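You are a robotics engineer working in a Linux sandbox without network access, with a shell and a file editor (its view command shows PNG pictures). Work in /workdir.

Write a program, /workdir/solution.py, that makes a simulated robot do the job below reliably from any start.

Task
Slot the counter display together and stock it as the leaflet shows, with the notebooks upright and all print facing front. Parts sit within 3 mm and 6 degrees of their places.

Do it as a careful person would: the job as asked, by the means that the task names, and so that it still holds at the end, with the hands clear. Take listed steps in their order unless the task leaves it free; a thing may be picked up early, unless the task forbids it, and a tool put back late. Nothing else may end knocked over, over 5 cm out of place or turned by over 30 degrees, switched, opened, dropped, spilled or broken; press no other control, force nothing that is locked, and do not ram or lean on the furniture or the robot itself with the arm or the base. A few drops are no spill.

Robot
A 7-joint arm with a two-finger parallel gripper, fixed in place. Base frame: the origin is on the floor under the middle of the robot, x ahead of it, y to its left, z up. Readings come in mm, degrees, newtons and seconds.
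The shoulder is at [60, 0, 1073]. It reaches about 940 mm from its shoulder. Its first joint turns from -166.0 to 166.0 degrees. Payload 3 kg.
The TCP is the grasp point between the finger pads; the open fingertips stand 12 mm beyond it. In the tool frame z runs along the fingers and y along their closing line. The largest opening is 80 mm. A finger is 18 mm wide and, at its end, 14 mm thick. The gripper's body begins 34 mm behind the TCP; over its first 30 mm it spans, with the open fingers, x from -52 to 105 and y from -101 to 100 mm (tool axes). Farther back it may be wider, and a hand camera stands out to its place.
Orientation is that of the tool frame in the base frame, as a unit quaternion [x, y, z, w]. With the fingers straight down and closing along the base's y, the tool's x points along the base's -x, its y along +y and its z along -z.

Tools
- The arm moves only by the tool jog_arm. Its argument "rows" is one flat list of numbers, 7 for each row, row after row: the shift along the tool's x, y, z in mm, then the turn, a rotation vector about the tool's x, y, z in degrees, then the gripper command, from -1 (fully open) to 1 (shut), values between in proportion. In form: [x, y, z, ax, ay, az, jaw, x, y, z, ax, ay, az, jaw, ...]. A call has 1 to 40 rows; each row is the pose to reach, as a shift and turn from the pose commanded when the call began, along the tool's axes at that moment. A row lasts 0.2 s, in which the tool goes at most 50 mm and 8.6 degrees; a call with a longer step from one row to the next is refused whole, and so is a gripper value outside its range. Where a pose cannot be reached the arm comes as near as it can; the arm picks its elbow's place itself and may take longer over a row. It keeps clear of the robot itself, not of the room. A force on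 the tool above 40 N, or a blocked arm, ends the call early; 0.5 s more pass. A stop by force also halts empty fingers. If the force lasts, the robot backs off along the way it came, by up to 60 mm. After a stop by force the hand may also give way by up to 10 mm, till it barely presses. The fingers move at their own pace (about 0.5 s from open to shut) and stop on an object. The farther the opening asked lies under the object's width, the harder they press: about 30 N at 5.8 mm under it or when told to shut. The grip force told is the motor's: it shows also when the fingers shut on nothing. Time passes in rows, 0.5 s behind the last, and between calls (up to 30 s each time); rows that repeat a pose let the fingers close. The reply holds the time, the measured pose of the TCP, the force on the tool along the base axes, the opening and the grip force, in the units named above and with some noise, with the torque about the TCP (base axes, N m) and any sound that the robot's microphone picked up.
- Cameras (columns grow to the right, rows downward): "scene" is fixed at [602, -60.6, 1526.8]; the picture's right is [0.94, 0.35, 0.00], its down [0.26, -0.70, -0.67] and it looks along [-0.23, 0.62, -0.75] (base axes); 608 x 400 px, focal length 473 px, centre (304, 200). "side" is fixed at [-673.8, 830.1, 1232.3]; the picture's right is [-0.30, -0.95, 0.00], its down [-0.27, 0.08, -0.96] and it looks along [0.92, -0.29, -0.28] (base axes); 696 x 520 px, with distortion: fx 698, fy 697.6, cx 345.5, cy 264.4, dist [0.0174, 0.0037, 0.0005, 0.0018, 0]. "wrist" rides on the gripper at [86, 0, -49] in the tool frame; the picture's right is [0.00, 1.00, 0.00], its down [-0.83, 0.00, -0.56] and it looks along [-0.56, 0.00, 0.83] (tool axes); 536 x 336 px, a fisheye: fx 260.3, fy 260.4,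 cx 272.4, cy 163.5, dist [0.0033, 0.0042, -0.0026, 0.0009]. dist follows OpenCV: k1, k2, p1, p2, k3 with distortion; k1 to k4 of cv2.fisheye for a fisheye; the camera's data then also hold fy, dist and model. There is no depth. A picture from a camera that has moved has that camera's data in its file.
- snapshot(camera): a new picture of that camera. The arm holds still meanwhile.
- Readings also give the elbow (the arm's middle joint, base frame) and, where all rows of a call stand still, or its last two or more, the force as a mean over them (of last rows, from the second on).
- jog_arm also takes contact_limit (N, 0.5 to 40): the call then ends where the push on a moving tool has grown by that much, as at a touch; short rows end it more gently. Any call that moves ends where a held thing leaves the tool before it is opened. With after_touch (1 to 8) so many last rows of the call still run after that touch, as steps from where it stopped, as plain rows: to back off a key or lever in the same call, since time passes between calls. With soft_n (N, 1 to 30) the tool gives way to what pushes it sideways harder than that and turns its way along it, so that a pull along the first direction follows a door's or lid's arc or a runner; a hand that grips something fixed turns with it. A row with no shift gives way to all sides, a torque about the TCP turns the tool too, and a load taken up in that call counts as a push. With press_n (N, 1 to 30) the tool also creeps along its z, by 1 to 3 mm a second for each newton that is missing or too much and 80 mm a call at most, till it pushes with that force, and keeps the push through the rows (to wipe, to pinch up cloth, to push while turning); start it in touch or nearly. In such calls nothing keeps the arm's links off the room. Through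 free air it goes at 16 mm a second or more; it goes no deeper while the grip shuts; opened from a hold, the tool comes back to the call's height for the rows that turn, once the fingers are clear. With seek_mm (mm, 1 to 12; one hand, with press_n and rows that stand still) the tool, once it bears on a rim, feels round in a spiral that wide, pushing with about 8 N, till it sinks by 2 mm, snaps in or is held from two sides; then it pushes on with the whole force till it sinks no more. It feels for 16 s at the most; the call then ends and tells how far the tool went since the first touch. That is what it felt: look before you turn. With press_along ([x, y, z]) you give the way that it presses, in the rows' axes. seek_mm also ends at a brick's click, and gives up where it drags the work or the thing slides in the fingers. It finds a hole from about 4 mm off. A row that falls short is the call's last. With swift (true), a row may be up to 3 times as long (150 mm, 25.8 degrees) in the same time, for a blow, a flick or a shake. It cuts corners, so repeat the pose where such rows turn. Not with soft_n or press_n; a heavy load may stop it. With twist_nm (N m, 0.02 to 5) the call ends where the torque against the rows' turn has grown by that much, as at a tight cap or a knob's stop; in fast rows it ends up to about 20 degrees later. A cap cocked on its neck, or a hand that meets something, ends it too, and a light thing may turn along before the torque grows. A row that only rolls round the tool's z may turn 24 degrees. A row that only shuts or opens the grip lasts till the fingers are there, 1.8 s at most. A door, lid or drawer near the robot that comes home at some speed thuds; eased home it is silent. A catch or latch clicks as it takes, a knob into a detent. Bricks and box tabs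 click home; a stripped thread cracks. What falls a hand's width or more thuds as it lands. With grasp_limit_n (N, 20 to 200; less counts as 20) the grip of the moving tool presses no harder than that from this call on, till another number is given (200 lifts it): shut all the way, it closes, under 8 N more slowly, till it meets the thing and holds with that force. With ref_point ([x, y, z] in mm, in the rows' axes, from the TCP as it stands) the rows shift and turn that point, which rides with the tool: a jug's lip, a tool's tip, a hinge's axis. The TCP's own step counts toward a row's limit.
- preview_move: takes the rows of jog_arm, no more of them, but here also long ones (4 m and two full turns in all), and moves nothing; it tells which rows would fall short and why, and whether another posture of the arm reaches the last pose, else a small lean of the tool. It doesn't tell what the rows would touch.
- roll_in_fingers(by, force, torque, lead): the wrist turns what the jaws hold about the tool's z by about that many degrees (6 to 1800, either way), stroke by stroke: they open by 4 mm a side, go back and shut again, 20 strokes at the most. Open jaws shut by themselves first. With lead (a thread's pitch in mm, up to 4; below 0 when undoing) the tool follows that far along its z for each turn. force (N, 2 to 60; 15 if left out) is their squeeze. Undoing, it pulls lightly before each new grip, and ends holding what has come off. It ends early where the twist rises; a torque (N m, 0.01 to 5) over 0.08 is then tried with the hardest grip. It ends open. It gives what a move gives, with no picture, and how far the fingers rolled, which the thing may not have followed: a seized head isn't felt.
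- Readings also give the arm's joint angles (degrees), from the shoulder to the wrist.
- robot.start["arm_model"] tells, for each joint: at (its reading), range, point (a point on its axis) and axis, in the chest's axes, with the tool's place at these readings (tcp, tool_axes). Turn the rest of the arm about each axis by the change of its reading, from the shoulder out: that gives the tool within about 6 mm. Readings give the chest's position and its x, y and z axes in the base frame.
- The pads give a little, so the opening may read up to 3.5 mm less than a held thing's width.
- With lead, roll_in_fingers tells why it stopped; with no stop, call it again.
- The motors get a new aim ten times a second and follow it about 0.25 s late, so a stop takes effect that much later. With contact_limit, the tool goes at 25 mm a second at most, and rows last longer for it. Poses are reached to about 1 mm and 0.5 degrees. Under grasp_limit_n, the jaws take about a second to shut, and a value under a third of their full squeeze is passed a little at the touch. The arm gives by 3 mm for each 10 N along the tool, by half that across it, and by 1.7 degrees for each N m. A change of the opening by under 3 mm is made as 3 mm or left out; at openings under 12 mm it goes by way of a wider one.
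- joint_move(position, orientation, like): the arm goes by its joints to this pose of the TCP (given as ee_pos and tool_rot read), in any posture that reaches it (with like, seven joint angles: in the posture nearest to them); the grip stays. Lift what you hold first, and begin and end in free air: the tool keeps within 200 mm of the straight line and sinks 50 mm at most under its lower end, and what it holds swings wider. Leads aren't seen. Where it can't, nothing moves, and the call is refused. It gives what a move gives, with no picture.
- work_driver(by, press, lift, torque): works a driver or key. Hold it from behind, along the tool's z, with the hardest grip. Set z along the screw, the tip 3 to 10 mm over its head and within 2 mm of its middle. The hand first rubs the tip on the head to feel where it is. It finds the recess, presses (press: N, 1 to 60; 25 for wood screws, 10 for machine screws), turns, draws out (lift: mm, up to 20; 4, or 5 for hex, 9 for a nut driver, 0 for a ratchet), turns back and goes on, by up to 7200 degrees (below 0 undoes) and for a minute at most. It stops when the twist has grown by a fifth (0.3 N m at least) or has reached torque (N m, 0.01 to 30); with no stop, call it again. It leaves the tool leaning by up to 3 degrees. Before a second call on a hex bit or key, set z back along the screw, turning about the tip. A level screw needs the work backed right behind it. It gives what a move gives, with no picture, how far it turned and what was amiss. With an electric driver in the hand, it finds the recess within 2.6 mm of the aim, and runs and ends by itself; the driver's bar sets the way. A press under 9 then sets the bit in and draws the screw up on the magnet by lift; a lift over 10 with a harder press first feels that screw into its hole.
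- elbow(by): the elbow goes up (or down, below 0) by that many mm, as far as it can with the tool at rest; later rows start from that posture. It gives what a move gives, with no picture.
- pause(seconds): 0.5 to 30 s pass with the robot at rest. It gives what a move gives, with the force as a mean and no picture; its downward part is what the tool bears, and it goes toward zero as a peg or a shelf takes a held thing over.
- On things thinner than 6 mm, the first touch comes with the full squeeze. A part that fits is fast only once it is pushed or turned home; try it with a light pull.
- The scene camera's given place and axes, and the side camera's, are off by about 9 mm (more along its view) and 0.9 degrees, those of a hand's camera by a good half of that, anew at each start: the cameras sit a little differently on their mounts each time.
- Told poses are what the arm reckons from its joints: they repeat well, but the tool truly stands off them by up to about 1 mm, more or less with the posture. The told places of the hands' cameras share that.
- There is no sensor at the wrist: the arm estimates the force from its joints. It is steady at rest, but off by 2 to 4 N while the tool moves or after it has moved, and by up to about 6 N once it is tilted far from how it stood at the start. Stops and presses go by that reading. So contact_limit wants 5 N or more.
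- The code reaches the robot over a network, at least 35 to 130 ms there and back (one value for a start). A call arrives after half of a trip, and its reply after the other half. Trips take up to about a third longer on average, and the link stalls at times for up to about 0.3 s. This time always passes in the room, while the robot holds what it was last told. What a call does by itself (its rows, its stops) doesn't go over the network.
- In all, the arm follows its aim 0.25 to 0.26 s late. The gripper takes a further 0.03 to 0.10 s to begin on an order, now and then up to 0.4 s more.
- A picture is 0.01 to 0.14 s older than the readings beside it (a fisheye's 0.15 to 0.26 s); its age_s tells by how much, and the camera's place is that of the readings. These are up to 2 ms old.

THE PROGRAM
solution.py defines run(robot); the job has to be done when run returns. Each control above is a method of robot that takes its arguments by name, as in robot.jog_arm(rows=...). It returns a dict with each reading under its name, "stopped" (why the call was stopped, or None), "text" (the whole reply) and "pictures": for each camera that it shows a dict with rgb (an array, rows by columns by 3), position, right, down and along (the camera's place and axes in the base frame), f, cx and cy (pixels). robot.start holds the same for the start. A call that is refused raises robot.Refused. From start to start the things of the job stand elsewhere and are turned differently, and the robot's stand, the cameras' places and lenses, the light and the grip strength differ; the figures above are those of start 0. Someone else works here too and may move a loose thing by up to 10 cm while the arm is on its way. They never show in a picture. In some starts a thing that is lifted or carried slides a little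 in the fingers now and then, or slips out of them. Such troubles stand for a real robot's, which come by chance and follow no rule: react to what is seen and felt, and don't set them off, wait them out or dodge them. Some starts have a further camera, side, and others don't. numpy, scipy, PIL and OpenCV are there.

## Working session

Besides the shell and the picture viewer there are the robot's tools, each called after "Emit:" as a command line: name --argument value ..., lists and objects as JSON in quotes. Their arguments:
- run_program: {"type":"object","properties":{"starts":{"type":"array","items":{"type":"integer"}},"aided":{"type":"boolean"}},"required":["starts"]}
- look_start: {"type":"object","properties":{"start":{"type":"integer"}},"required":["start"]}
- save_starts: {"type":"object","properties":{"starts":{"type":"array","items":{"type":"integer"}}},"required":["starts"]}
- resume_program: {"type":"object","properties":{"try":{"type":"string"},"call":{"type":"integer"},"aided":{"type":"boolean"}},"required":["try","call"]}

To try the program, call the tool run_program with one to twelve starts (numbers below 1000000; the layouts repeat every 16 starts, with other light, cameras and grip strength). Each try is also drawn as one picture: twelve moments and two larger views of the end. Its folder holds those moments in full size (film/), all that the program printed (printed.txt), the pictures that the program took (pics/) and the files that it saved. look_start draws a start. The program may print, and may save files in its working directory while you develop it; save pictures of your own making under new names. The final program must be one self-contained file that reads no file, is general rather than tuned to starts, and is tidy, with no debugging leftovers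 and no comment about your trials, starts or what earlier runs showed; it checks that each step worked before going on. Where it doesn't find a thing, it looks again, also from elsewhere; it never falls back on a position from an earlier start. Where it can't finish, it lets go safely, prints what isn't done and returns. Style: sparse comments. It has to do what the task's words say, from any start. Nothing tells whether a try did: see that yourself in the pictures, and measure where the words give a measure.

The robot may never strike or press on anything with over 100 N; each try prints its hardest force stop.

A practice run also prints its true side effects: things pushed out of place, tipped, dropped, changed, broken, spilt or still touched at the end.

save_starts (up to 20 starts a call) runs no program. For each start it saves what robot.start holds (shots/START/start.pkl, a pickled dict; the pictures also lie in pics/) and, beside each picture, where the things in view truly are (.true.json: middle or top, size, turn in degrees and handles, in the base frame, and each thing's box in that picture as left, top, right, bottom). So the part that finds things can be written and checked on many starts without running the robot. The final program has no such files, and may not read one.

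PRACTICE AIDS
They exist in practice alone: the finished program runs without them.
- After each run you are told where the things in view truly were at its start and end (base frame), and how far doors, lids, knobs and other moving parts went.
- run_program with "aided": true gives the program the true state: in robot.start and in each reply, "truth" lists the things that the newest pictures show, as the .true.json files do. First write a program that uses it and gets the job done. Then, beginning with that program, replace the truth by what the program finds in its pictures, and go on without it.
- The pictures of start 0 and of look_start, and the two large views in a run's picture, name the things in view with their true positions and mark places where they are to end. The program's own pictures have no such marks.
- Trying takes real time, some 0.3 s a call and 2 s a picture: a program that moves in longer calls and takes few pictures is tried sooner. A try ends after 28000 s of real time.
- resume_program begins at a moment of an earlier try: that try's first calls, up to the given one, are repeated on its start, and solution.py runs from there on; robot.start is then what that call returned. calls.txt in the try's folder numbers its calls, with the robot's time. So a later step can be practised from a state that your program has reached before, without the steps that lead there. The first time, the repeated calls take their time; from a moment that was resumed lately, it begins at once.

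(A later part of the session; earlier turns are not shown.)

```bash
cd /workdir/dev; cat p5_job.py
```

```text
# ---------------------------------------------------------------- handling the parts

CLEAR = TABLE + 285
FLAT = (5, 5, 0, 0, 0, 3)
UNSURE = (2, 1.5, 3, 2, 1.5, 1)
IN_PLANE = np.array([1, 0, 1, 0, 1, 0])
NARROW = (-85, 40, 310), (0, 0, 400), (85, 40, 310), (175, -20, 310)  # turn, distance back and height of the hand
WIDE = (-85, 85, 305), (0, 75, 305), (85, 85, 305), (175, 60, 305)

HALF_TURN = standing(0, 0, 0, 180)
LEAN = 12.0


class Step:
    """Where a part goes and how it may be held.

    Shifted by beside, its foot would land on something entry mm above the seat. mouth tells how it gets
    in: "slot" is a plain one, "stepped" has one wall higher than the other, others are chamfered.
    """

    def __init__(self, part, base, seat, entry, beside, grasps, mouth=None, turnable=False):
        self.part, self.base, self.seat, self.entry, self.beside = part, base, seat, entry, beside
        self.grasps, self.mouth, self.hover = grasps, mouth, (*beside, entry + SLACK + 12)
        self.turns = [np.eye(4)] + [HALF_TURN] * turnable

    def leaning(self, side, shift, share=1.0):
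        """The part's pose in the base when it leans, with the foot's lower edge shifted from the mouth."""
        toe = np.array([0, side * self.part.corners[:, 1].max(), 0])
        return self.seat @ pose(toe + shift + (0, 0, self.entry), (-side * share * LEAN, 0, 0)) @ pose(-toe)


def grasp(x, z, side, y=0.0, tilt=0.0):
    """The hand's pose in a part's frame, with the camera towards side * x."""
    return pointing_down((x, y, z), 90 + 90 * side, tilt)


def width(part, hold):
    """How wide the part is between the pads."""
    return np.ptp(carry(inverse(hold), part.solids[0].corners if part.colour == "orange" else part.corners)[:, 1])


def grasps_at(*places):
    return [grasp(x, z, side) for x, z in places for side in (1, -1)]


def leaflet_steps(scene):
    plinth, steps = scene.plinth, []
    for side, s in zip(scene.sides, (-1, 1)):
        steps.append(Step(side, plinth, standing(s * SLOT_X, SLOT_Y, 8, 90), 14, (0, -5.5 * s), grasps_at((8, 88), (14, 100)), "slot"))
    for board, y, entry, beside, z in zip(scene.boards, (-PITCH, 0, PITCH), (58.6, 84, 104), (-3, -3, 6), (42.5, 68.5, 88)):
        steps.append(Step(board, plinth, standing(0, SLOT_Y + y, PLINTH_TOP), entry, (6, beside),
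                          [grasp(30 * s, z, s) for s in (1, -1)], "stepped" if beside < 0 else None, turnable=True))
    steps[-1].grasps = [grasp(end * x, 87, side * end, tilt=side * tilt)
                        for x, tilt in ((30, 0), (40, 16), (30, 24), (62, 0)) for side in (1, -1) for end in (1, -1)]
    steps.append(Step(scene.divider, plinth, standing(0, SLOT_Y, 42, 90), 80, (7, 7), grasps_at((12, 96))))
    books = {book.name.split()[0]: book for book in scene.notebooks}
    for colour, x, row in (("green", 45, 0), ("red", -45, 0), ("blue", -45, 1), ("black", 45, 1)):
        seat = standing(x, SLOT_Y + PITCH * (row - 0.5), (PLINTH_TOP, 52)[row])
        steps.append(Step(books[colour], plinth, seat, (82, 74)[row], (np.sign(x) * 10, 3 * row), grasps_at((2, (100, 111)[row]), (2, 111))))
    steps.append(Step(scene.header, plinth, standing(0, HOLE_Y, 8), 14, (0, 10),
                      [grasp(x, 216, s, -POST_Y) for x in (0, 45, -45) for s in (1, -1)]))
    return steps


class Handler:
    """Finds the things and moves parts between the holders and the display."""

    def __init__(self, robot):
        self.robot, self.arm, self.scene = robot, Arm(robot), Scene()
        self.steps = leaflet_steps(self.scene)
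        self.homes = {part: (part.parent, part.rest) for part in self.scene.parts}
        self.homes[self.scene.boards[2]] = self.homes[self.scene.boards[0]]
        self.dragged, self.done = {}, []

    # ------------------------------------------------------------ looking

    def overview(self, azimuth, r=520):
        return self.look_from(pointing_down(polar(azimuth, r, max(TABLE + 390, self.height())), azimuth, -10))

    def look_from(self, hand):
        self.rise()
        self.arm.sweep(crossing(self.arm.pose, hand))
        self.arm.raise_elbow()
        return self.arm.look()

    def look_round(self, centre, stations=WIDE):
        """Pictures of a place on the table from all sides."""
        return [self.look_from(pointing_down(carry(standing(*centre[:2], TABLE, yaw), (-back, 0, z)), yaw, -8))
                for turn, back, z in stations for yaw in [bearing(centre) + turn]]

    def survey(self):
        scene, fixed = self.scene, self.robot.start["pictures"]["scene"]
        eye, along = np.array(fixed["position"]), np.array(fixed["along"])
        middle = bearing(eye + along * (TABLE - eye[2]) / along[2])
        self.arm.grip(80)
        views = [self.overview(middle + turn) for turn in (30, 0, -30)]
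        further = [(middle + turn, r) for turn, r in ((-60, 520), (60, 520), (15, 620), (-15, 420), (95, 520), (-95, 520))]
        for base in scene.bases:
            while not find(scene, views[-4:], base, calibrated=base is not scene.plinth):
                if further:
                    azimuth, r = further.pop(0)
                    views.append(self.overview(np.clip(azimuth, -150, 150), r))
                elif base is scene.leaflet:
                    break
                else:
                    raise Trouble(f"the {base.name} was not found")
            if base is scene.plinth:
                self.calibrate()
            note("found", base.name, twist(base.local)[[0, 1, 5]] if base.local is not None else None)  #D
        scene.table = table_top(scene, views)

    def calibrate(self):
        """Finds how the camera sits on the hand from pictures of the plinth and the fingers taken all round."""
        scene, arm, plinth = self.scene, self.arm, self.scene.plinth
        for _ in range(3):
            shots = self.look_round(plinth.world[:3, 3], NARROW)
            error = np.mean([twist(inverse(v.read @ arm.mount) @ v.told) for v in shots], 0)
            arm.mount = arm.mount @ pose(error[:3], error[3:])
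            for view in shots:
                view.hand = view.told @ inverse(arm.mount)
            freedom = {plinth: FLAT, arm.lens: MOUNT}
            refine(scene, shots, freedom, (8, 6, 4, 3, 2, 1))
            sets = refine(scene, shots, freedom, (5, 4, 3, 2, 1, 0.7), also=[scene.hand])
            note("lens", twist(arm.lens.local), [(e.support(plinth), e.support(scene.hand)) for e in sets])  #D
            if min(edges.support(plinth) for edges in sets) > 0.62:
                return
            arm.lens.local = np.eye(4)
            find(scene, shots[-1:], plinth, calibrated=False)
        raise Trouble("the plinth was lost from sight")

    def track(self, view, base, span=10, enough=0.58):
        """Updates the poses of a standing thing and its parts from a view; gives the edges if it was seen there."""
        group = self.scene.group(base)
        before = [body.local for body in group]
        fits = [(enough, None, before)]
        for reach in (0, span):
            if reach:
                search(self.scene, view, base, (reach, reach, 0, 0, 0, reach / 2))
            edges, = refine(self.scene, [view], {body: FLAT if body is base else body.play for body in group}, (3, 2, 1, 0.7))
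            note("track", base.name, twist(inverse(before[0]) @ base.local)[[0, 1, 5]], edges.support(), len(edges.uv), [edges.support(b) for b in edges.bodies])  #D
            fits.append((edges.support(), edges, [body.local for body in group]))
            for body, local in zip(group, before):
                body.local = local
            if fits[-1][0] > 0.72:
                break
        _, edges, best = max(fits, key=lambda fit: fit[0])
        for body, local in zip(group, best):
            body.local = local
        return edges

    def look_closely(self, base):
        if not self.track(self.arm.look(), base, 5, 0.48):
            raise Trouble(f"the {base.name} is not where it was")

    def locate(self, base):
        """Checks from above where a thing stands, and looks for it if it has been moved."""
        view = self.arm.look()
        if self.track(view, base):
            return
        note("trouble", "moved?", base.name)  #D
        if find(self.scene, [view], base):
            return
        centre = base.world[:3, 3]
        for turn, r in ((0, -90), (10, -150), (-10, -30)):
            if find(self.scene, [self.overview(bearing(centre) + turn, min(radius(centre) + r, 660))], base):
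                return
        raise Trouble(f"the {base.name} was not found")

    # ------------------------------------------------------------ ways

    def cloud(self, without=None, above=15):
        things = [b for b in self.scene.known() if b is not without and not b.within(self.scene.hand)]
        points = np.vstack([carry(b.world, b.skin) for b in things] + [np.zeros((0, 3))])
        return points[points[:, 2] > TABLE + above]

    def load(self):
        held = self.arm.held
        return held and (held, held.local)

    def height(self, load=None):
        """The hand's height for travelling above everything."""
        load = load or self.load()
        if not load:
            return CLEAR + 50
        hang = carry(load[1], load[0].corners)[:, 2].max()
        return max(CLEAR + 50, hang + (TABLE + 205 if load[0] is self.scene.header else CLEAR))

    def rise(self):
        here = self.arm.pose
        if here[2, 3] < self.height() - 15:
            way, gap = way_out(here, self.height(), self.cloud(), self.load())
            self.arm.move(*(way[1:] or [pulled_in(shifted(here, z=self.height() - here[2, 3]))]), step=30)

    def travel(self, goal):
        """Goes to where the hand can come down to goal from. A part is carried no higher than it must be."""
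        here, cloud, load, top = self.arm.pose, self.cloud(), self.load(), self.height()
        lowest = max(here[2, 3], goal[2, 3]) if load and self.scene.leaflet.local is not None else top
        for height in [*np.arange(lowest, top, 30), top]:
            up, down = (way_out(end, height, cloud, load)[0] for end in (here, goal))
            across = crossing(up[-1], down[-1])
            if way_clearance(up[-1:] + across, cloud, load, 7) > 7:
                break
        note("travel", height - TABLE, len(up), len(down))  #D
        self.arm.move(*up[1:], step=30)
        self.arm.sweep(across)
        if not load:
            self.arm.raise_elbow()

    def approach(self, base, goal):
        """Travels to base, checks where it stands and comes down to goal, given in its frame."""
        for _ in range(3):
            planned = base.world @ goal
            self.travel(planned)
            self.locate(base)
            if np.linalg.norm((base.world @ goal - planned)[:3, 3]) < 12 and np.linalg.norm((self.arm.pose - planned)[:2, 3]) < 200:
                break
        self.descend(base.world @ goal)

    def descend(self, goal):
        way, gap = way_out(goal, self.arm.pose[2, 3], self.cloud(), self.load())
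        note("way", len(way), gap)  #D
        if gap < -1:
            raise Trouble("there is no clear way down")
        self.arm.move(*way[::-1], step=25)

    def lift_for(self, part):
        """How far a part must be raised to be free of its holder."""
        return SLACK + (42 if part is self.scene.header else 25)

    def opening_for(self, part):
        return 18 if part in self.scene.notebooks else 13

    def above(self, part, hold):
        """The hand's pose, in the part's frame, with the fingertips just clear of its top."""
        return shifted(hold, z=part.corners[:, 2].max() - hold[2, 3] + 19)

    def reach_clearance(self, part, hold):
        cloud, clear = self.cloud(part), part.world @ self.above(part, hold)
        gap = way_clearance([part.world @ hold, clear], cloud)
        return min(gap, way_out(clear, self.height(), cloud)[1]) if gap > 0 else gap

    def pick_clearance(self, part, hold):
        cloud, hand, load = self.cloud(part), part.world @ hold, (part, inverse(hold))
        lifted = shifted(hand, z=self.lift_for(part))
        gap = min(way_clearance([hand, lifted], cloud), self.reach_clearance(part, hold))
        return min(gap, way_out(lifted, self.height(load), cloud, load)[1]) if gap > 0 else gap

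    def lean_side(self, step, hold):
        """The side that a part can best lean to as it enters its slot, and the room there."""
        cloud = self.cloud(step.part)
        sides = [np.sign(step.beside[1])] if step.base is self.scene.plinth else [1, -1]  # the riser is close on the inside
        return max((way_clearance([step.base.world @ step.leaning(side, (0, 0, -2)) @ hold], cloud), side) for side in sides)[::-1]

    def place_clearance(self, step, hold):
        cloud, load = self.cloud(step.part), (step.part, inverse(hold))
        hand, hover = step.base.world @ step.seat @ hold, step.base.world @ step.seat @ pose(step.hover) @ hold
        gap = way_clearance([hand, shifted(hand, z=step.entry), hover], cloud)
        if step.mouth == "slot":
            gap = min(gap, self.lean_side(step, hold)[1])
        return min(gap, way_out(hover, self.height(load), cloud, load)[1]) if gap > 0 else gap

    def choose(self, step):
        """The room at both ends with the first grasp that has enough, or else with the roomiest; and that grasp."""
        best = (-99, -99, None)
        for rank, hold in enumerate(step.grasps):
            gap = self.pick_clearance(step.part, hold)
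            if min(gap, 7) - 0.4 * rank > best[0] and gap > 0:
                gap = min(gap, max(self.place_clearance(step, turn @ hold) for turn in step.turns))
                best = max(best, (min(gap, 7) - 0.4 * rank, gap, hold), key=lambda option: option[0])
            if best[0] > 7 - 0.4 * (rank + 1):
                break
        note("choose", step.part.name, best[1], rank)  #D
        return best[1:]

    def choose_pull(self, step):
        """The room for drawing a board along its groove from under the header's sign, the grasp and the new pose."""
        board, best = step.part, (-99, None, None)
        start = board.local
        for end in (1, -1):
            goal = pose((end * 85 - start[0, 3], 0, 0)) @ start
            for (x, tilt), side in itertools.product(((85, 32), (87, 36), (88, 40)), (1, -1)):
                hold = grasp(end * x, 86, side * end, tilt=side * tilt)
                gap = self.reach_clearance(board, hold)
                board.local = goal
                if gap > max(best[0], 0):
                    ahead = carry(inverse(board.world), self.cloud(board)) * (end, 1, 1)
                    gap = min(gap, self.reach_clearance(board, hold), box_distance(ahead, (40, -2, 0), (104, 2, 100)) - 4)
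                if gap > max(best[0], 0):
                    best = max(best, (min(gap, self.choose(step)[0]), hold, goal), key=lambda option: option[0])
                board.local = start
                if best[0] > 3:
                    return best
        return best

    # ------------------------------------------------------------ handling

    def take(self, part, hold):
        """Takes a part that stands in a holder or in the display."""
        arm, base = self.arm, part.parent
        arm.grip(self.opening_for(part) + 6 * (base is not self.scene.plinth))
        self.approach(base, part.local @ self.above(part, hold))
        self.look_closely(base)
        note("part", offset(part))  #D
        arm.move(part.world @ self.above(part, hold), step=10)
        if not arm.feel(part.world @ hold, force=7, step=3):
            raise Trouble(f"the fingers met something at the {part.name}")
        self.close_on(part, hold)

    def close_on(self, part, hold):
        arm, opening = self.arm, self.arm.opening
        arm.grip(0)
        if arm.opening < 2 or not -4 < arm.opening - width(part, hold) < 2.5:
            note("missed", arm.opening)  #D
            arm.grip(opening)
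            raise Trouble(f"the {part.name} was missed")
        note("taken", twist(inverse(part.world) @ arm.pose @ inverse(hold)), arm.reading["grasp_force"], arm.reading["joint angles"])  #D
        taken = twist(inverse(hold) @ inverse(part.world) @ arm.pose) * IN_PLANE
        part.put(self.scene.hand, inverse(hold @ pose(taken[:3], taken[3:])))
        arm.held = part

    def aim(self, frame, foot):
        """The hand's pose that brings the held part's foot to a point in frame; a slight tilt is left as it is."""
        part, here = self.arm.held, self.arm.pose
        goal = frame @ inverse(part.local)
        if np.linalg.norm(twist(inverse(goal) @ here)[3:]) < 0.55:
            goal[:3, :3] = here[:3, :3]
        return shifted(goal, *(carry(frame, foot) - carry(goal, part.local[:3, 3])))

    def foot(self, frame):
        return carry(inverse(frame) @ self.arm.pose, self.arm.held.local[:3, 3])

    def has_slid(self, step, frame):
        """Lowers the part beside the mouth: if it touches early, it hangs lower in the fingers than it did."""
        part = self.arm.held
        if self.arm.sound(self.aim(frame, (*step.beside, step.entry + 4))):
            return False
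        slide = self.foot(frame)[2] - step.entry - 0.5
        note("slide", slide, self.arm.opening)  #D
        part.put(part.parent, part.local @ pose((0, 0, -slide)))
        self.arm.move(shifted(self.arm.pose, z=4), step=4)
        return True

    def toe_in(self, step, frame):
        """Sets the foot's edge into a plain slot with the part leaning, slides it to the wall and rights it."""
        arm, hold, half = self.arm, inverse(self.arm.held.local), step.part.corners[:, 1].max()
        side = self.lean_side(step, hold)[0]
        for x, y in ((0, 0), (1.2, 0), (-1.2, 0), (0, 1), (0, -1), (2.4, 0.5), (-2.4, -0.5)):
            first, *rest = (step.base.world @ step.leaning(side, (x, y + side * across, z), share) @ hold for across, z, share in (
                (-half, 4, 1), (-half, -2, 1), (2, -3, 1), (2, -5, 0), (0, -7, 0)))
            arm.move(first, step=8)
            arm.feel(*rest[:2], force=10, step=1)
            arm.feel(*rest[2:], force=8, step=2.5)
            note("toe", (x, y), self.foot(frame), arm.reading["wrist_force"])  #D
            if self.foot(frame)[2] < step.entry - 4.5:
                return True
            arm.move(shifted(arm.pose, z=7), step=4)
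        return False

    def enter(self, step, frame):
        """Brings the part from beside the mouth into it; tells whether that worked."""
        if step.mouth == "slot":
            return self.toe_in(step, frame)
        if step.mouth == "stepped":
            x, z = step.beside[0], step.entry
            self.arm.feel(*[self.aim(frame, foot) for foot in ((x, 1.3, z + 4), (x, 1.3, z - 3), (x, 0.3, z - 8), (x, 0.3, z - 24))], force=9)
            note("stepped", self.foot(frame), self.arm.reading["wrist_force"])  #D
            self.arm.feel(self.aim(frame, (0, 0, self.foot(frame)[2])))
        else:
            self.arm.move(self.aim(frame, (0, 0, step.entry + 4)), step=4)
        return True

    def push_home(self, step, frame):
        """Lowers the held part onto its seat, feeling round where it sticks; tells whether it got there."""
        arm, far = self.arm, 9 if step.part is self.scene.header else 4
        along = [(s * k, 0) for k in range(1, far + 1) for s in (1, -1)]
        across = [(0, 1), (0, -1), (1, 1), (-1, -1), (1, -1), (-1, 1), (0, 2), (0, -2)]
        stride = (2.5, 1.8) if step.part is self.scene.header else (1.3, 0.9)
        centre = aside = self.foot(frame)[:2] * (step.mouth == "slot")
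        left, lowest = [], np.inf
        while True:
            arm.feel(*[self.aim(frame, (*aside, z)) for z in (self.foot(frame)[2], -4)])
            foot = self.foot(frame)
            note("insert", aside, foot, twist(inverse(frame) @ arm.pose @ step.part.local)[3:], arm.reading["wrist_force"])  #D
            if foot[2] < (35 if step.base is self.scene.plinth and step.part in self.scene.notebooks else 4):
                return True
            if foot[2] < lowest - 4:
                centre, lowest = foot[:2] if foot[2] < step.entry - 6 else aside, foot[2]
                left = along[:6] + across[:2] + along[6:] + across[2:] if foot[2] < 26 else across[:2] + along[:2] + across[2:] + along[2:]
            if not left:
                return False
            aside = centre + np.multiply(left.pop(0), stride)
            arm.move(shifted(arm.pose, z=5), step=4)

    def place(self, step):
        arm, part, base = self.arm, step.part, step.base
        turn = max(step.turns, key=lambda turn: self.place_clearance(step, turn @ inverse(part.local)))
        part.put(part.parent, part.local @ turn)
        self.approach(base, step.seat @ pose(step.hover) @ inverse(part.local))
        self.look_closely(base)
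        frame = base.world @ step.seat
        note("hover", twist(inverse(frame) @ part.world))  #D
        arm.move(self.aim(frame, step.hover), step=6)
        if self.has_slid(step, frame) and base is self.scene.plinth and part not in self.scene.notebooks + [self.scene.header]:
            trouble = f"the {part.name} has slid in the fingers"
        elif self.enter(step, frame) and self.push_home(step, frame):
            return self.release(base, step.seat)
        else:
            trouble = f"the {part.name} does not go in"
        arm.move(shifted(arm.pose, z=step.hover[2] - self.foot(frame)[2]), step=5)
        raise Trouble(trouble)

    def release(self, base, seat):
        arm, part = self.arm, self.arm.held
        hold, arm.held = inverse(part.local), None
        arm.grip(self.opening_for(part))
        part.put(base, seat)
        arm.move(shifted(arm.pose, z=max(self.above(part, hold)[2, 3] - hold[2, 3], 15) + 6), step=8)

    def look_at(self, part):
        """Takes a picture of a standing part's face from nearby."""
        arm, cloud, here = self.arm, self.cloud(), self.arm.pose
        front = -part.world[:3, 1]
        ways = [[here, shifted(here, z=up), shifted(here, *(side * 55 * front + (0, 0, up)))]
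                for up in (25, 60, 100) for side in (1, -1)]
        way = next((w for w in ways if way_clearance(w, cloud, enough=8) > 8), None)
        if way:
            arm.move(*way[1:], step=25)
        else:
            self.rise()
        return arm.look()

    def is_seated(self, step):
        part = step.part
        view = self.look_at(part)
        if not self.track(view, step.base, 8, 0.48):
            return False
        search(self.scene, view, part, (2, 0, 6, 4, 0, 0))
        edges, = refine(self.scene, [view], {part: UNSURE}, (2, 1, 0.7))
        off = offset(part)
        note("seated", off, edges.support())  #D
        return edges.support() > 0.45 and max(*np.abs(off[:2]), off[2]) < 4 and np.linalg.norm(off[3:]) < 6

    def handle(self, base, goal):
        """The hold, on the plinth's riser or a holder's rails, with most room for sliding it to goal; and that room."""
        if base is self.scene.plinth:
            holds = [grasp(x * side, 42, side, -4.5) for x in (-20, 20) for side in (1, -1)]
        else:
            holds = [grasp(x, 23, side, y) for y in (-90, -35) for x in (0, -70, 70) for side in (1, -1)]
        start, gaps = base.local, np.full(len(holds), 10.0)
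        for base.local in (goal, start):
            cloud = self.cloud()
            for k, hold in enumerate(holds):
                hand = base.world @ hold
                gaps[k] = min(gaps[k], way_clearance([hand, shifted(hand, z=40)], cloud, enough=0))
                if gaps[k] > 0:
                    gaps[k] = min(gaps[k], way_out(shifted(hand, z=40), self.height(), cloud)[1])
        return holds[gaps.argmax()], gaps.max()

    def drag(self, base, goal):
        """Slides the plinth or a holder over the table."""
        arm, width = self.arm, 10 if base is self.scene.plinth else 21
        hold, gap = self.handle(base, goal)
        note("drag", base.name, (goal - base.local)[:2, 3], twist(hold), gap)  #D
        if gap < 1:
            raise Trouble(f"there is no room to move the {base.name}")
        arm.grip(width + 15)
        self.approach(base, shifted(hold, z=40))
        self.look_closely(base)
        arm.move(base.world @ shifted(hold, z=26), step=10)
        try:
            if not arm.feel(base.world @ hold, force=7, step=3):
                raise Trouble(f"the fingers met something at the {base.name}")
            arm.grip(0)
            if not -4 < arm.opening - width < 2:
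                raise Trouble(f"the {base.name} was missed")
            self.dragged.setdefault(base, base.local)
            hold = inverse(base.world) @ arm.pose
            arrived = arm.feel(goal @ hold, force=20, step=4)
            moved = arm.pose @ inverse(hold)
            base.local = standing(*moved[:2, 3], TABLE, heading(moved))
            note("drag", arrived, arm.reading["wrist_force"], arm.opening)  #D
        finally:
            arm.grip(width + 15)
            arm.move(shifted(arm.pose, z=40), step=10)

    def may_slide(self, base, goal):
        others = np.vstack([carry(b.world, b.skin) for b in self.scene.known() if not (b.within(base) or b is self.scene.hand)])
        others = others[others[:, 2] < TABLE + 140] * (1, 1, 0)
        size = base.corners.max(0) * (1, 1, 0) + (0, 0, 50)
        gaps = [box_distance(carry(inverse(base.local + (goal - base.local) * share), others) * (1, 1, 0), -size, size)
                for share in (0, 0.3, 0.6, 1)]
        return min(gaps[1:]) > min(gaps[0], 6)

    def helpful_move(self, plan, step):
        """The shortest slide of a holder or the plinth after which plan finds room for the step."""
        moves = list(itertools.product([step.part.parent], range(25, 146, 20), (0, 25, -25, 50, -50)))
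        moves += itertools.product(self.scene.bases[:3], (25, 45, 70, 95, 120), range(0, 360, 30))
        for base, distance, turn in sorted(moves, key=lambda move: move[1] + 30 * (abs(wrap(move[2])) > 50)):
            start, a = base.local, np.radians(bearing(base.local[:3, 3]) + turn)
            short, goal = (shifted(start, -d * np.cos(a), -d * np.sin(a)) for d in (distance - 5, distance))
            free = self.may_slide(base, goal)
            for base.local in (short, goal):
                free = free and plan(step)[0] > 1.5 and (base is not self.scene.plinth or self.leaves_room())
            base.local = start
            if free and self.handle(base, goal)[1] > 2:
                return base, goal

    def make_room(self, plan, step):
        """Gives what plan finds for the step, first sliding something out of the way or nearer if need be."""
        gap, *found = plan(step)
        move = gap < 1.5 and self.helpful_move(plan, step)
        if move:
            self.drag(*move)
            gap, *found = plan(step)
        if gap < 0:
            raise Trouble(f"there is no room to move the {step.part.name}")
        return found

    def leaves_room(self):
        """Whether the arm reaches all places in the display."""
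        return all(any(in_reach(step.base.world @ step.seat @ pose((0, 0, z)) @ turn @ hold) for hold in step.grasps for turn in step.turns)
                   for step in self.steps if step.part not in self.done for z in (0, step.hover[2]))

    def transfer(self, step):
        self.take(step.part, *self.make_room(self.choose, step))
        self.arm.move(shifted(self.arm.pose, z=self.lift_for(step.part)), step=8)
        self.place(step)

    def draw_out(self, step):
        """Pulls the board under the header's sign along its groove, holding it aslant by an end."""
        board, holder = step.part, step.part.parent
        hold, goal = self.make_room(self.choose_pull, step)
        start = board.local
        self.take(board, hold)
        self.arm.feel(pose(holder.world[:3, :3] @ (goal - start)[:3, 3]) @ self.arm.pose, force=12, step=4)
        self.release(holder, standing(self.foot(holder.world)[0], start[1, 3], 8))
```

```bash
cd /workdir/dev; cat p6_rescue.py p7_run.py
```

```text
# ---------------------------------------------------------------- picking up a fallen part

STEEPEST = 72.0


def tilt_of(hand):
    return np.degrees(np.arccos(np.clip(-hand[2, 2], -1, 1)))


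def stances(part):
    """The poses in which a part can stand on an edge, with its weight over the origin; upright comes first."""
    found, centre = [], outline_and_face(part)[1].mean(0)
    for angle in (0, 90, -90):
        m = pose(turn=(0, angle, 0)) @ pose(-centre)
        x, _, z = carry(m, part.corners).T
        foot = x[z < z.min() + 0.1]
        if foot.min() < -5 and foot.max() > 5 and z.min() > -70:
            found.append(shifted(m, z=-z.min()))
    return found


def face_holds(part):
    """Holds on a part's faces, from all round its outline."""
    holds, (_, face) = [], outline_and_face(part, 400)
    for angle, side in itertools.product(range(0, 360, 15), (1, -1)):
        turn = pose(turn=(0, angle, 0)) @ grasp(0, 0, side)
        if tilt_of(part.world @ turn) > STEEPEST:
            continue
        flat, skin = (carry(inverse(turn), points) for points in (face, part.skin))
        away = flat - flat[:, None]
        depth = np.where(np.abs(away[..., 0]) < 30, -away[..., 2], 0).max(1)
        covered = ((np.abs(away[..., 0]) < 10) & (np.abs(away[..., 2] - 2) < 10)).sum(1)
        spots = np.flatnonzero((depth < 26) & (covered > 0.6 * covered.max()))
        chosen = []
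        for k in sorted(spots, key=lambda k: np.linalg.norm(flat[k] - flat.mean(0))):
            if all(np.linalg.norm(flat[k] - flat[j]) > 22 or flat[k, 2] < flat[j, 2] - 9 for j in chosen):
                if box_distance((skin - flat[k])[:, None], HAND_BOXES[:, 0], HAND_BOXES[:, 1]) > 4:
                    chosen.append(k)
        holds += [shifted(turn, *face[k]) for k in chosen]
    return holds


def edge_holds(part):
    """Holds across a part, on two edges, with the fingertips no deeper than its far face."""
    holds, (outline, _) = [], outline_and_face(part, 400)
    size = np.ptp(part.corners, axis=0)
    across, along = (0, 2) if size[0] < size[2] else (2, 0)
    rims = [outline[np.abs(outline[:, across] - end) < 1.2, along] for end in (part.corners[:, across].min(), part.corners[:, across].max())]
    first, last = max(rim.min() for rim in rims) + 9, min(rim.max() for rim in rims) - 9
    if size[across] > 77:
        return []
    for at, face, side, angle in itertools.product(np.linspace(first, last, int((last - first) / 22) + 2), (1, -1), (1, -1), range(-60, 61, 15)):
        hold = pose(part.middle)
        hold[:3, 1], hold[:3, 2] = side * np.eye(3)[across], face * np.eye(3)[1]
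        hold[:3, 0], hold[along, 3] = np.cross(hold[:3, 1], hold[:3, 2]), at
        reach = FINGERTIP * np.cos(np.radians(angle)) + 9 * abs(np.sin(np.radians(angle)))
        holds.append(hold @ pose((0, 0, size[1] / 2 - 0.5 - reach), (0, angle, 0)))
    return holds


def backed(part, hold):
    """A hold drawn back until the fingertips are clear of the part."""
    x, _, z = carry(inverse(hold), part.skin).T
    return hold @ pose((0, 0, z[np.abs(x) < 12].min() - FINGERTIP - 10))


class Rescuer(Handler):
    """Brings a part that has slipped out of the fingers into a pose where it can be taken as usual."""

    def recheck(self, views):
        """Updates the bases that the views show well; tells whether they all stood where they were."""
        unmoved = True
        for base in self.scene.bases[:3]:
            before = base.world[:3, 3]
            view = min(views, key=lambda v: np.linalg.norm(v.project(before) - v.centre))
            if np.linalg.norm(view.project(before) - view.centre) < 130 and not self.track(view, base, enough=0.5):
                find(self.scene, views, base)
            unmoved &= np.linalg.norm(base.world[:3, 3] - before) < 6
        return unmoved

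    def find_fallen(self, part, last):
        part.put(None, None)
        centre = carry(last, part.middle)
        for turn, out in ((0, 0), (0, -110), (14, 0), (-14, 0), (0, 110)):
            spot = polar(bearing(centre) + turn, radius(centre) + out, TABLE)
            self.views = self.look_round(spot)
            self.recheck(self.views)
            if find_loose(self.scene, self.views, part, shifted(last, *(spot - centre)[:2])):
                found = carry(part.world, part.middle)
                if np.linalg.norm((found - spot)[:2]) > 70:
                    self.views = self.look_round(found)
                    settle(self.scene, self.views, part, fit_loose(self.scene, self.views, part))
                return
        raise Lost(f"the {part.name} has fallen and is nowhere to be seen")

    def come_to(self, goal):
        self.travel(goal)
        if not self.recheck([self.arm.look()]):
            raise Trouble("something has been moved")
        self.descend(goal)

    def loose_opening(self, part, hold):
        return min(width(part, hold) + 16, 80)

    def hold_clearance(self, part, hold, cloud):
        """The room for the open hand as it comes to a hold or leaves it."""
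        hands, opening = [part.world @ h for h in (hold, backed(part, hold))], self.loose_opening(part, hold)
        gap = min(2 * finger_clearance(hand, opening, cloud) + 2 for hand in hands)
        return min(gap, way_clearance(hands, cloud, enough=0)) if gap > 0 else gap

    def way_free(self, part, hold):
        cloud, load = self.cloud(part), (part, inverse(hold))
        lifted = shifted(part.world @ hold, z=self.lift_for(part))
        return (way_clearance([part.world @ hold, lifted], cloud) > 1 and way_out(lifted, self.height(load), cloud, load)[1] > -1
                and way_out(part.world @ backed(part, hold), self.height(), cloud)[1] > 1)

    def pick_clearance(self, part, hold):
        gap = super().pick_clearance(part, hold)
        return gap if part.parent else min(gap, self.hold_clearance(part, hold, self.cloud(part, 0)))

    def take(self, part, hold):
        if part.parent:
            return super().take(part, hold)
        arm = self.arm
        arm.grip(self.loose_opening(part, hold))
        self.come_to(part.world @ backed(part, hold))
        view = arm.look()
        note("close", fit_loose(self.scene, [view], part, np.zeros(6), (1,)))  #D
        support = fit_loose(self.scene, self.views + [view], part, (2, 2, 2, 2, 2, 2), (3, 2, 1))
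        settle(self.scene, self.views + [view], part, support)
        note("close", support, fit_loose(self.scene, [view], part, np.zeros(6), (1,)))  #D
        arm.move(part.world @ backed(part, hold), step=10)
        if width(part, hold) > 20:
            deeper = -np.sign(part.world[2, 1]) * 3 * part.world[:3, 1]
            if not arm.sound(shifted(part.world @ hold, *deeper)):
                arm.move(shifted(arm.pose, z=0.8))
        elif not arm.feel(part.world @ hold, force=7, step=3):
            raise Trouble(f"the fingers met something at the {part.name}")
        self.close_on(part, hold)

    def set_down(self, goal):
        arm, part = self.arm, self.arm.held
        hold = inverse(part.local)
        self.come_to(shifted(goal @ hold, z=SLACK + 10))
        arm.sound(shifted(goal @ hold, z=-5))
        note("down", twist(inverse(goal) @ arm.pose @ part.local))  #D
        arm.move(shifted(arm.pose, z=1))
        arm.held, arm.last_held = None, goal
        arm.grip(self.loose_opening(part, hold))
        part.put(None, goal)
        arm.move(arm.pose @ inverse(hold) @ backed(part, hold), step=8)

    def floor_plan(self, part):
        """A function that tells how far points on the table are from other things and from its edge."""
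        tree = cKDTree(self.cloud(part, 0)[:, :2])
        return lambda points: np.minimum(tree.query(points[..., :2])[0], table_margin(self.scene.table, points) - 15)

    def free_spots(self, part, stance):
        """Places on the table where a part could stand like this, the better ones first."""
        x, here = carry(stance, part.corners)[:, 0], part.world[:3, 3]
        spots = np.array([standing(*polar(bearing(here) + turn, r, TABLE), yaw) for turn in np.arange(-75, 75, 2.5)
                          for r in range(380, 730, 25) for yaw in range(0, 360, 20)])
        room = self.floor_plan(part)(spots[:, None, :3, 3] + spots[:, None, :3, 0] * np.linspace(x.min(), x.max(), 7)[:, None]).min(1)
        merit = room.clip(0, 55) - 0.04 * np.linalg.norm(spots[:, :3, 3] - here, axis=1) + np.random.default_rng(0).uniform(0, 15, len(room))
        return [spots[k] @ stance for k in np.argsort(-merit)[:400] if room[k] > 14]

    def walls(self):
        """Frames on the sides of the bases, with y outwards, and half their lengths."""
        for base, turn in itertools.product(self.scene.bases[:3], range(4)):
            along, out = np.roll(base.corners.max(0)[:2], turn)
            yield base.world @ standing(0, 0, 0, 90 * turn) @ pose((0, out, 0)), along

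    def wall_spots(self, part, stance, hold):
        """Places where a part could lie with the foot of a stance towards a wall."""
        room, half = self.floor_plan(part), width(part, grasp(0, 0, 1)) / 2
        gap = 9 + 21 * abs((stance @ hold)[2, 1])
        for (wall, length), share, flip in itertools.product(self.walls(), (0, 0.25, -0.25, 0.5, -0.5, 0.7, -0.7), (np.eye(4), HALF_TURN)):
            goal = wall @ pose((share * length, gap, half), (-90, 0, 0)) @ flip @ stance
            weight = carry(goal @ inverse(stance), (0, 0, np.ptp(carry(stance, part.corners)[:, 2]) / 2))
            points = carry(goal, part.skin[::3])
            if tilt_of(goal @ hold) < STEEPEST and room(weight) > 0 and cKDTree(self.cloud(part, 0)[:, :2]).query(points[:, :2])[0].min() > 5:
                yield goal

    def raising(self, step):
        """For a part that lies at a wall: the opening and the way in which the fingertips tip it up there, and its new pose."""
        part, options = step.part, []
        thick, cloud, now = width(part, grasp(0, 0, 1)), self.cloud(part, 0), part.local
        for (wall, length), (rank, stance), flip in itertools.product(self.walls(), enumerate(stances(part)), (np.eye(4), HALF_TURN)):
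            lying = inverse(wall) @ now @ inverse(flip @ stance)
            off = twist(lying @ pose(turn=(90, 0, 0)))
            if np.linalg.norm(off[3:]) > 14 or abs(off[0]) > length - 20 or not -4 < off[1] < 45 or off[2] > thick / 2 + 3:
                continue
            x, _, z = carry(flip @ stance, part.corners).T
            tall, top = z.max(), x[z > z.max() - 0.1]
            opening = np.clip(np.ptp(top) - 38, 0, 40)
            x, y, _ = carry(lying, (np.clip(0, top.min() + opening / 2, top.max() - opening / 2), 0, tall))
            a = np.radians(np.arange(0, 94, 3))
            give = 3 + 0.11 * tall * a.clip(0, 0.8)  # the base yields steadily, which keeps the fingertips pressed on
            reach = tall - np.interp(a, (0.6, 1.05), (0, 2.5))
            arc = zip(reach * np.cos(a) + thick / 2 * np.sin(a) - give, reach * np.sin(a) + thick / 2 * np.cos(a))
            path = [(y + 10, 25), (y + 10, thick / 2), *arc]
            part.local = wall @ pose((off[0], thick / 2, 0)) @ flip @ stance
            goal, useful = part.local, self.can_take(step) if rank == 0 else self.holds(part)
            part.local = now
            for side in (1, -1) if useful else ():
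                way = [wall @ pointing_down((x, y + 9, z + FINGERTIP), 90 * side) for y, z in path]
                gap = min(way_clearance(way[1::4], cloud, enough=0), *(2 * finger_clearance(hand, opening, cloud) + 2 for hand in way))
                if gap > 1 and way_out(way[0], self.height(), cloud)[1] > 1:
                    options.append((min(gap, 12) - 20 * rank, opening, way, shifted(goal, *-give[-1] * wall[:3, 1])))
        return max(options, key=lambda option: option[0])[1:] if options else None

    def stand_up(self, part, opening, way, goal):
        arm = self.arm
        arm.grip(opening)
        self.come_to(way[0])
        arm.look()
        arm.move(way[0], step=10)
        arm.feel(way[1])
        arm.sweep([hand for a, b in itertools.pairwise(way[1:]) for hand in between(a, b, 4)])
        note("raised", arm.reading["wrist_force"])  #D
        arm.look()  #D
        part.put(None, goal)
        arm.move(shifted(arm.pose, z=6), step=1.5)
        arm.move(shifted(arm.pose, z=25), step=10)

    def can_take(self, step):
        return tilt_of(step.part.world @ DOWN) < 40 and any(self.pick_clearance(step.part, hold) > 1 for hold in step.grasps)

    def holds(self, part):
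        """The holds on a fallen part that have room, with that room."""
        cloud = self.cloud(part, 0)
        return [(hold, gap) for hold in face_holds(part) + edge_holds(part) if tilt_of(part.world @ hold) < STEEPEST
                for gap in [self.hold_clearance(part, hold, cloud)] if gap > 1.5]

    def regrasp(self, step):
        """A hold on a fallen part and a place to set it down where it is nearer to being taken as usual."""
        part, now, cloud = step.part, step.part.local, self.cloud(step.part, 0)
        holds, (upright, *sideways) = self.holds(part), stances(part)
        aims = [(upright, False), (upright, True)] + [(stance, lying) for lying in (True, False) for stance in sideways]
        note("holds", len(holds))  #D
        for stance, lying in aims:
            def final_tilt(hold):
                return np.degrees(np.arccos(min(abs(hold[1, 2]), 1))) if lying else tilt_of(stance @ hold)

            def effort(option):
                hold, gap = option
                lever = np.linalg.norm((stance @ hold)[:3, 3] - (0, 0, 50))
                return (tilt_of(now @ hold) ** 2 + final_tilt(hold) ** 2) / 2500 + lever / 100 - min(gap, 10) / 8 + (width(part, hold) > 20)

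            if not lying and stance is not upright and (stance @ inverse(now))[2, 2] > -0.2:
                continue
            usable = [option for option in holds if final_tilt(option[0]) < (35 if lying else STEEPEST)
                      and (lying or width(part, option[0]) < 20 or part in self.scene.notebooks)]
            spots = usable and not lying and self.free_spots(part, stance)
            for hold, _ in itertools.islice((o for o in sorted(usable, key=effort) if self.way_free(part, o[0])), 10):
                try:
                    for part.local in self.wall_spots(part, stance, hold) if lying else spots:
                        if self.hold_clearance(part, hold, cloud) > (1.5 if lying else 5) and self.way_free(part, hold) and (
                                self.raising(step) if lying else stance is not upright or self.choose(step)[0] > 3):
                            note("regrasp", lying, twist(stance), twist(hold), tilt_of(now @ hold), final_tilt(hold), twist(part.local))  #D
                            return hold, part.local
                finally:
                    part.local = now
        raise Lost(f"the {part.name} has fallen where the fingers cannot take it")

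    def rescue(self, step):
        part, arm = step.part, self.arm
        for _ in range(4):
            self.find_fallen(part, arm.last_held if part.local is None else part.local)
            if self.can_take(step):
                note("plan", "direct", part.local[2, :3])  #D
                return
            raising = self.raising(step)
            if raising:
                note("plan", "raise")  #D
                self.stand_up(part, *raising)
            else:
                hold, goal = self.regrasp(step)
                note("plan", "regrasp", round(width(part, hold)), part.local[2, :3], goal[2, :3])  #D
                self.take(part, hold)
                arm.move(shifted(arm.pose, z=self.lift_for(part)), step=8)
                self.set_down(goal)
        raise Trouble(f"the {part.name} does not stand up")


# ---------------------------------------------------------------- the job

class Job(Rescuer):
    def retry(self, action, *arguments):
        for tries_left in range(5, -1, -1):
            try:
                return action(*arguments)
            except Trouble as trouble:
                note("trouble", str(trouble))  #D
                if not tries_left:
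                    raise

    def homeward(self, part):
        holder, rest = self.homes[part]
        if part is self.scene.header:
            return Step(part, holder, rest, 32, (0, 10), [])
        return Step(part, holder, rest, 16, (0, -4.4 - part.corners[:, 1].max()), [], "slot")

    def install(self, step):
        scene, part = self.scene, step.part
        note("=====", part.name, self.arm.reading["t"])  #D
        if self.arm.held:
            self.place(self.homeward(part))
        if part.parent is None:
            self.rescue(step)
        elif part is scene.boards[2] and part.local[1, 3] > 0 and abs(part.local[0, 3]) < 70:
            self.draw_out(step)
        self.transfer(step)
        if not self.is_seated(step):
            note("trouble", "not seated")  #D
        self.done.append(part)

    def put_holders_back(self):
        for holder, where in self.dragged.items():
            if holder is not self.scene.plinth and np.linalg.norm((holder.local - where)[:3, 3]) > 30:
                self.retry(self.drag, holder, where)

    def run(self):
        try:
            self.survey()
            for step in self.steps:
                self.retry(self.install, step)
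            self.put_holders_back()
        except (Trouble, Lost) as trouble:
            print("Stopped:", trouble)
        self.rise()
        missing = [step.part.name for step in self.steps if step.part not in self.done]
        if missing:
            print("Not done:", ", ".join(missing))


def run(robot):
    Job(robot).run()
```

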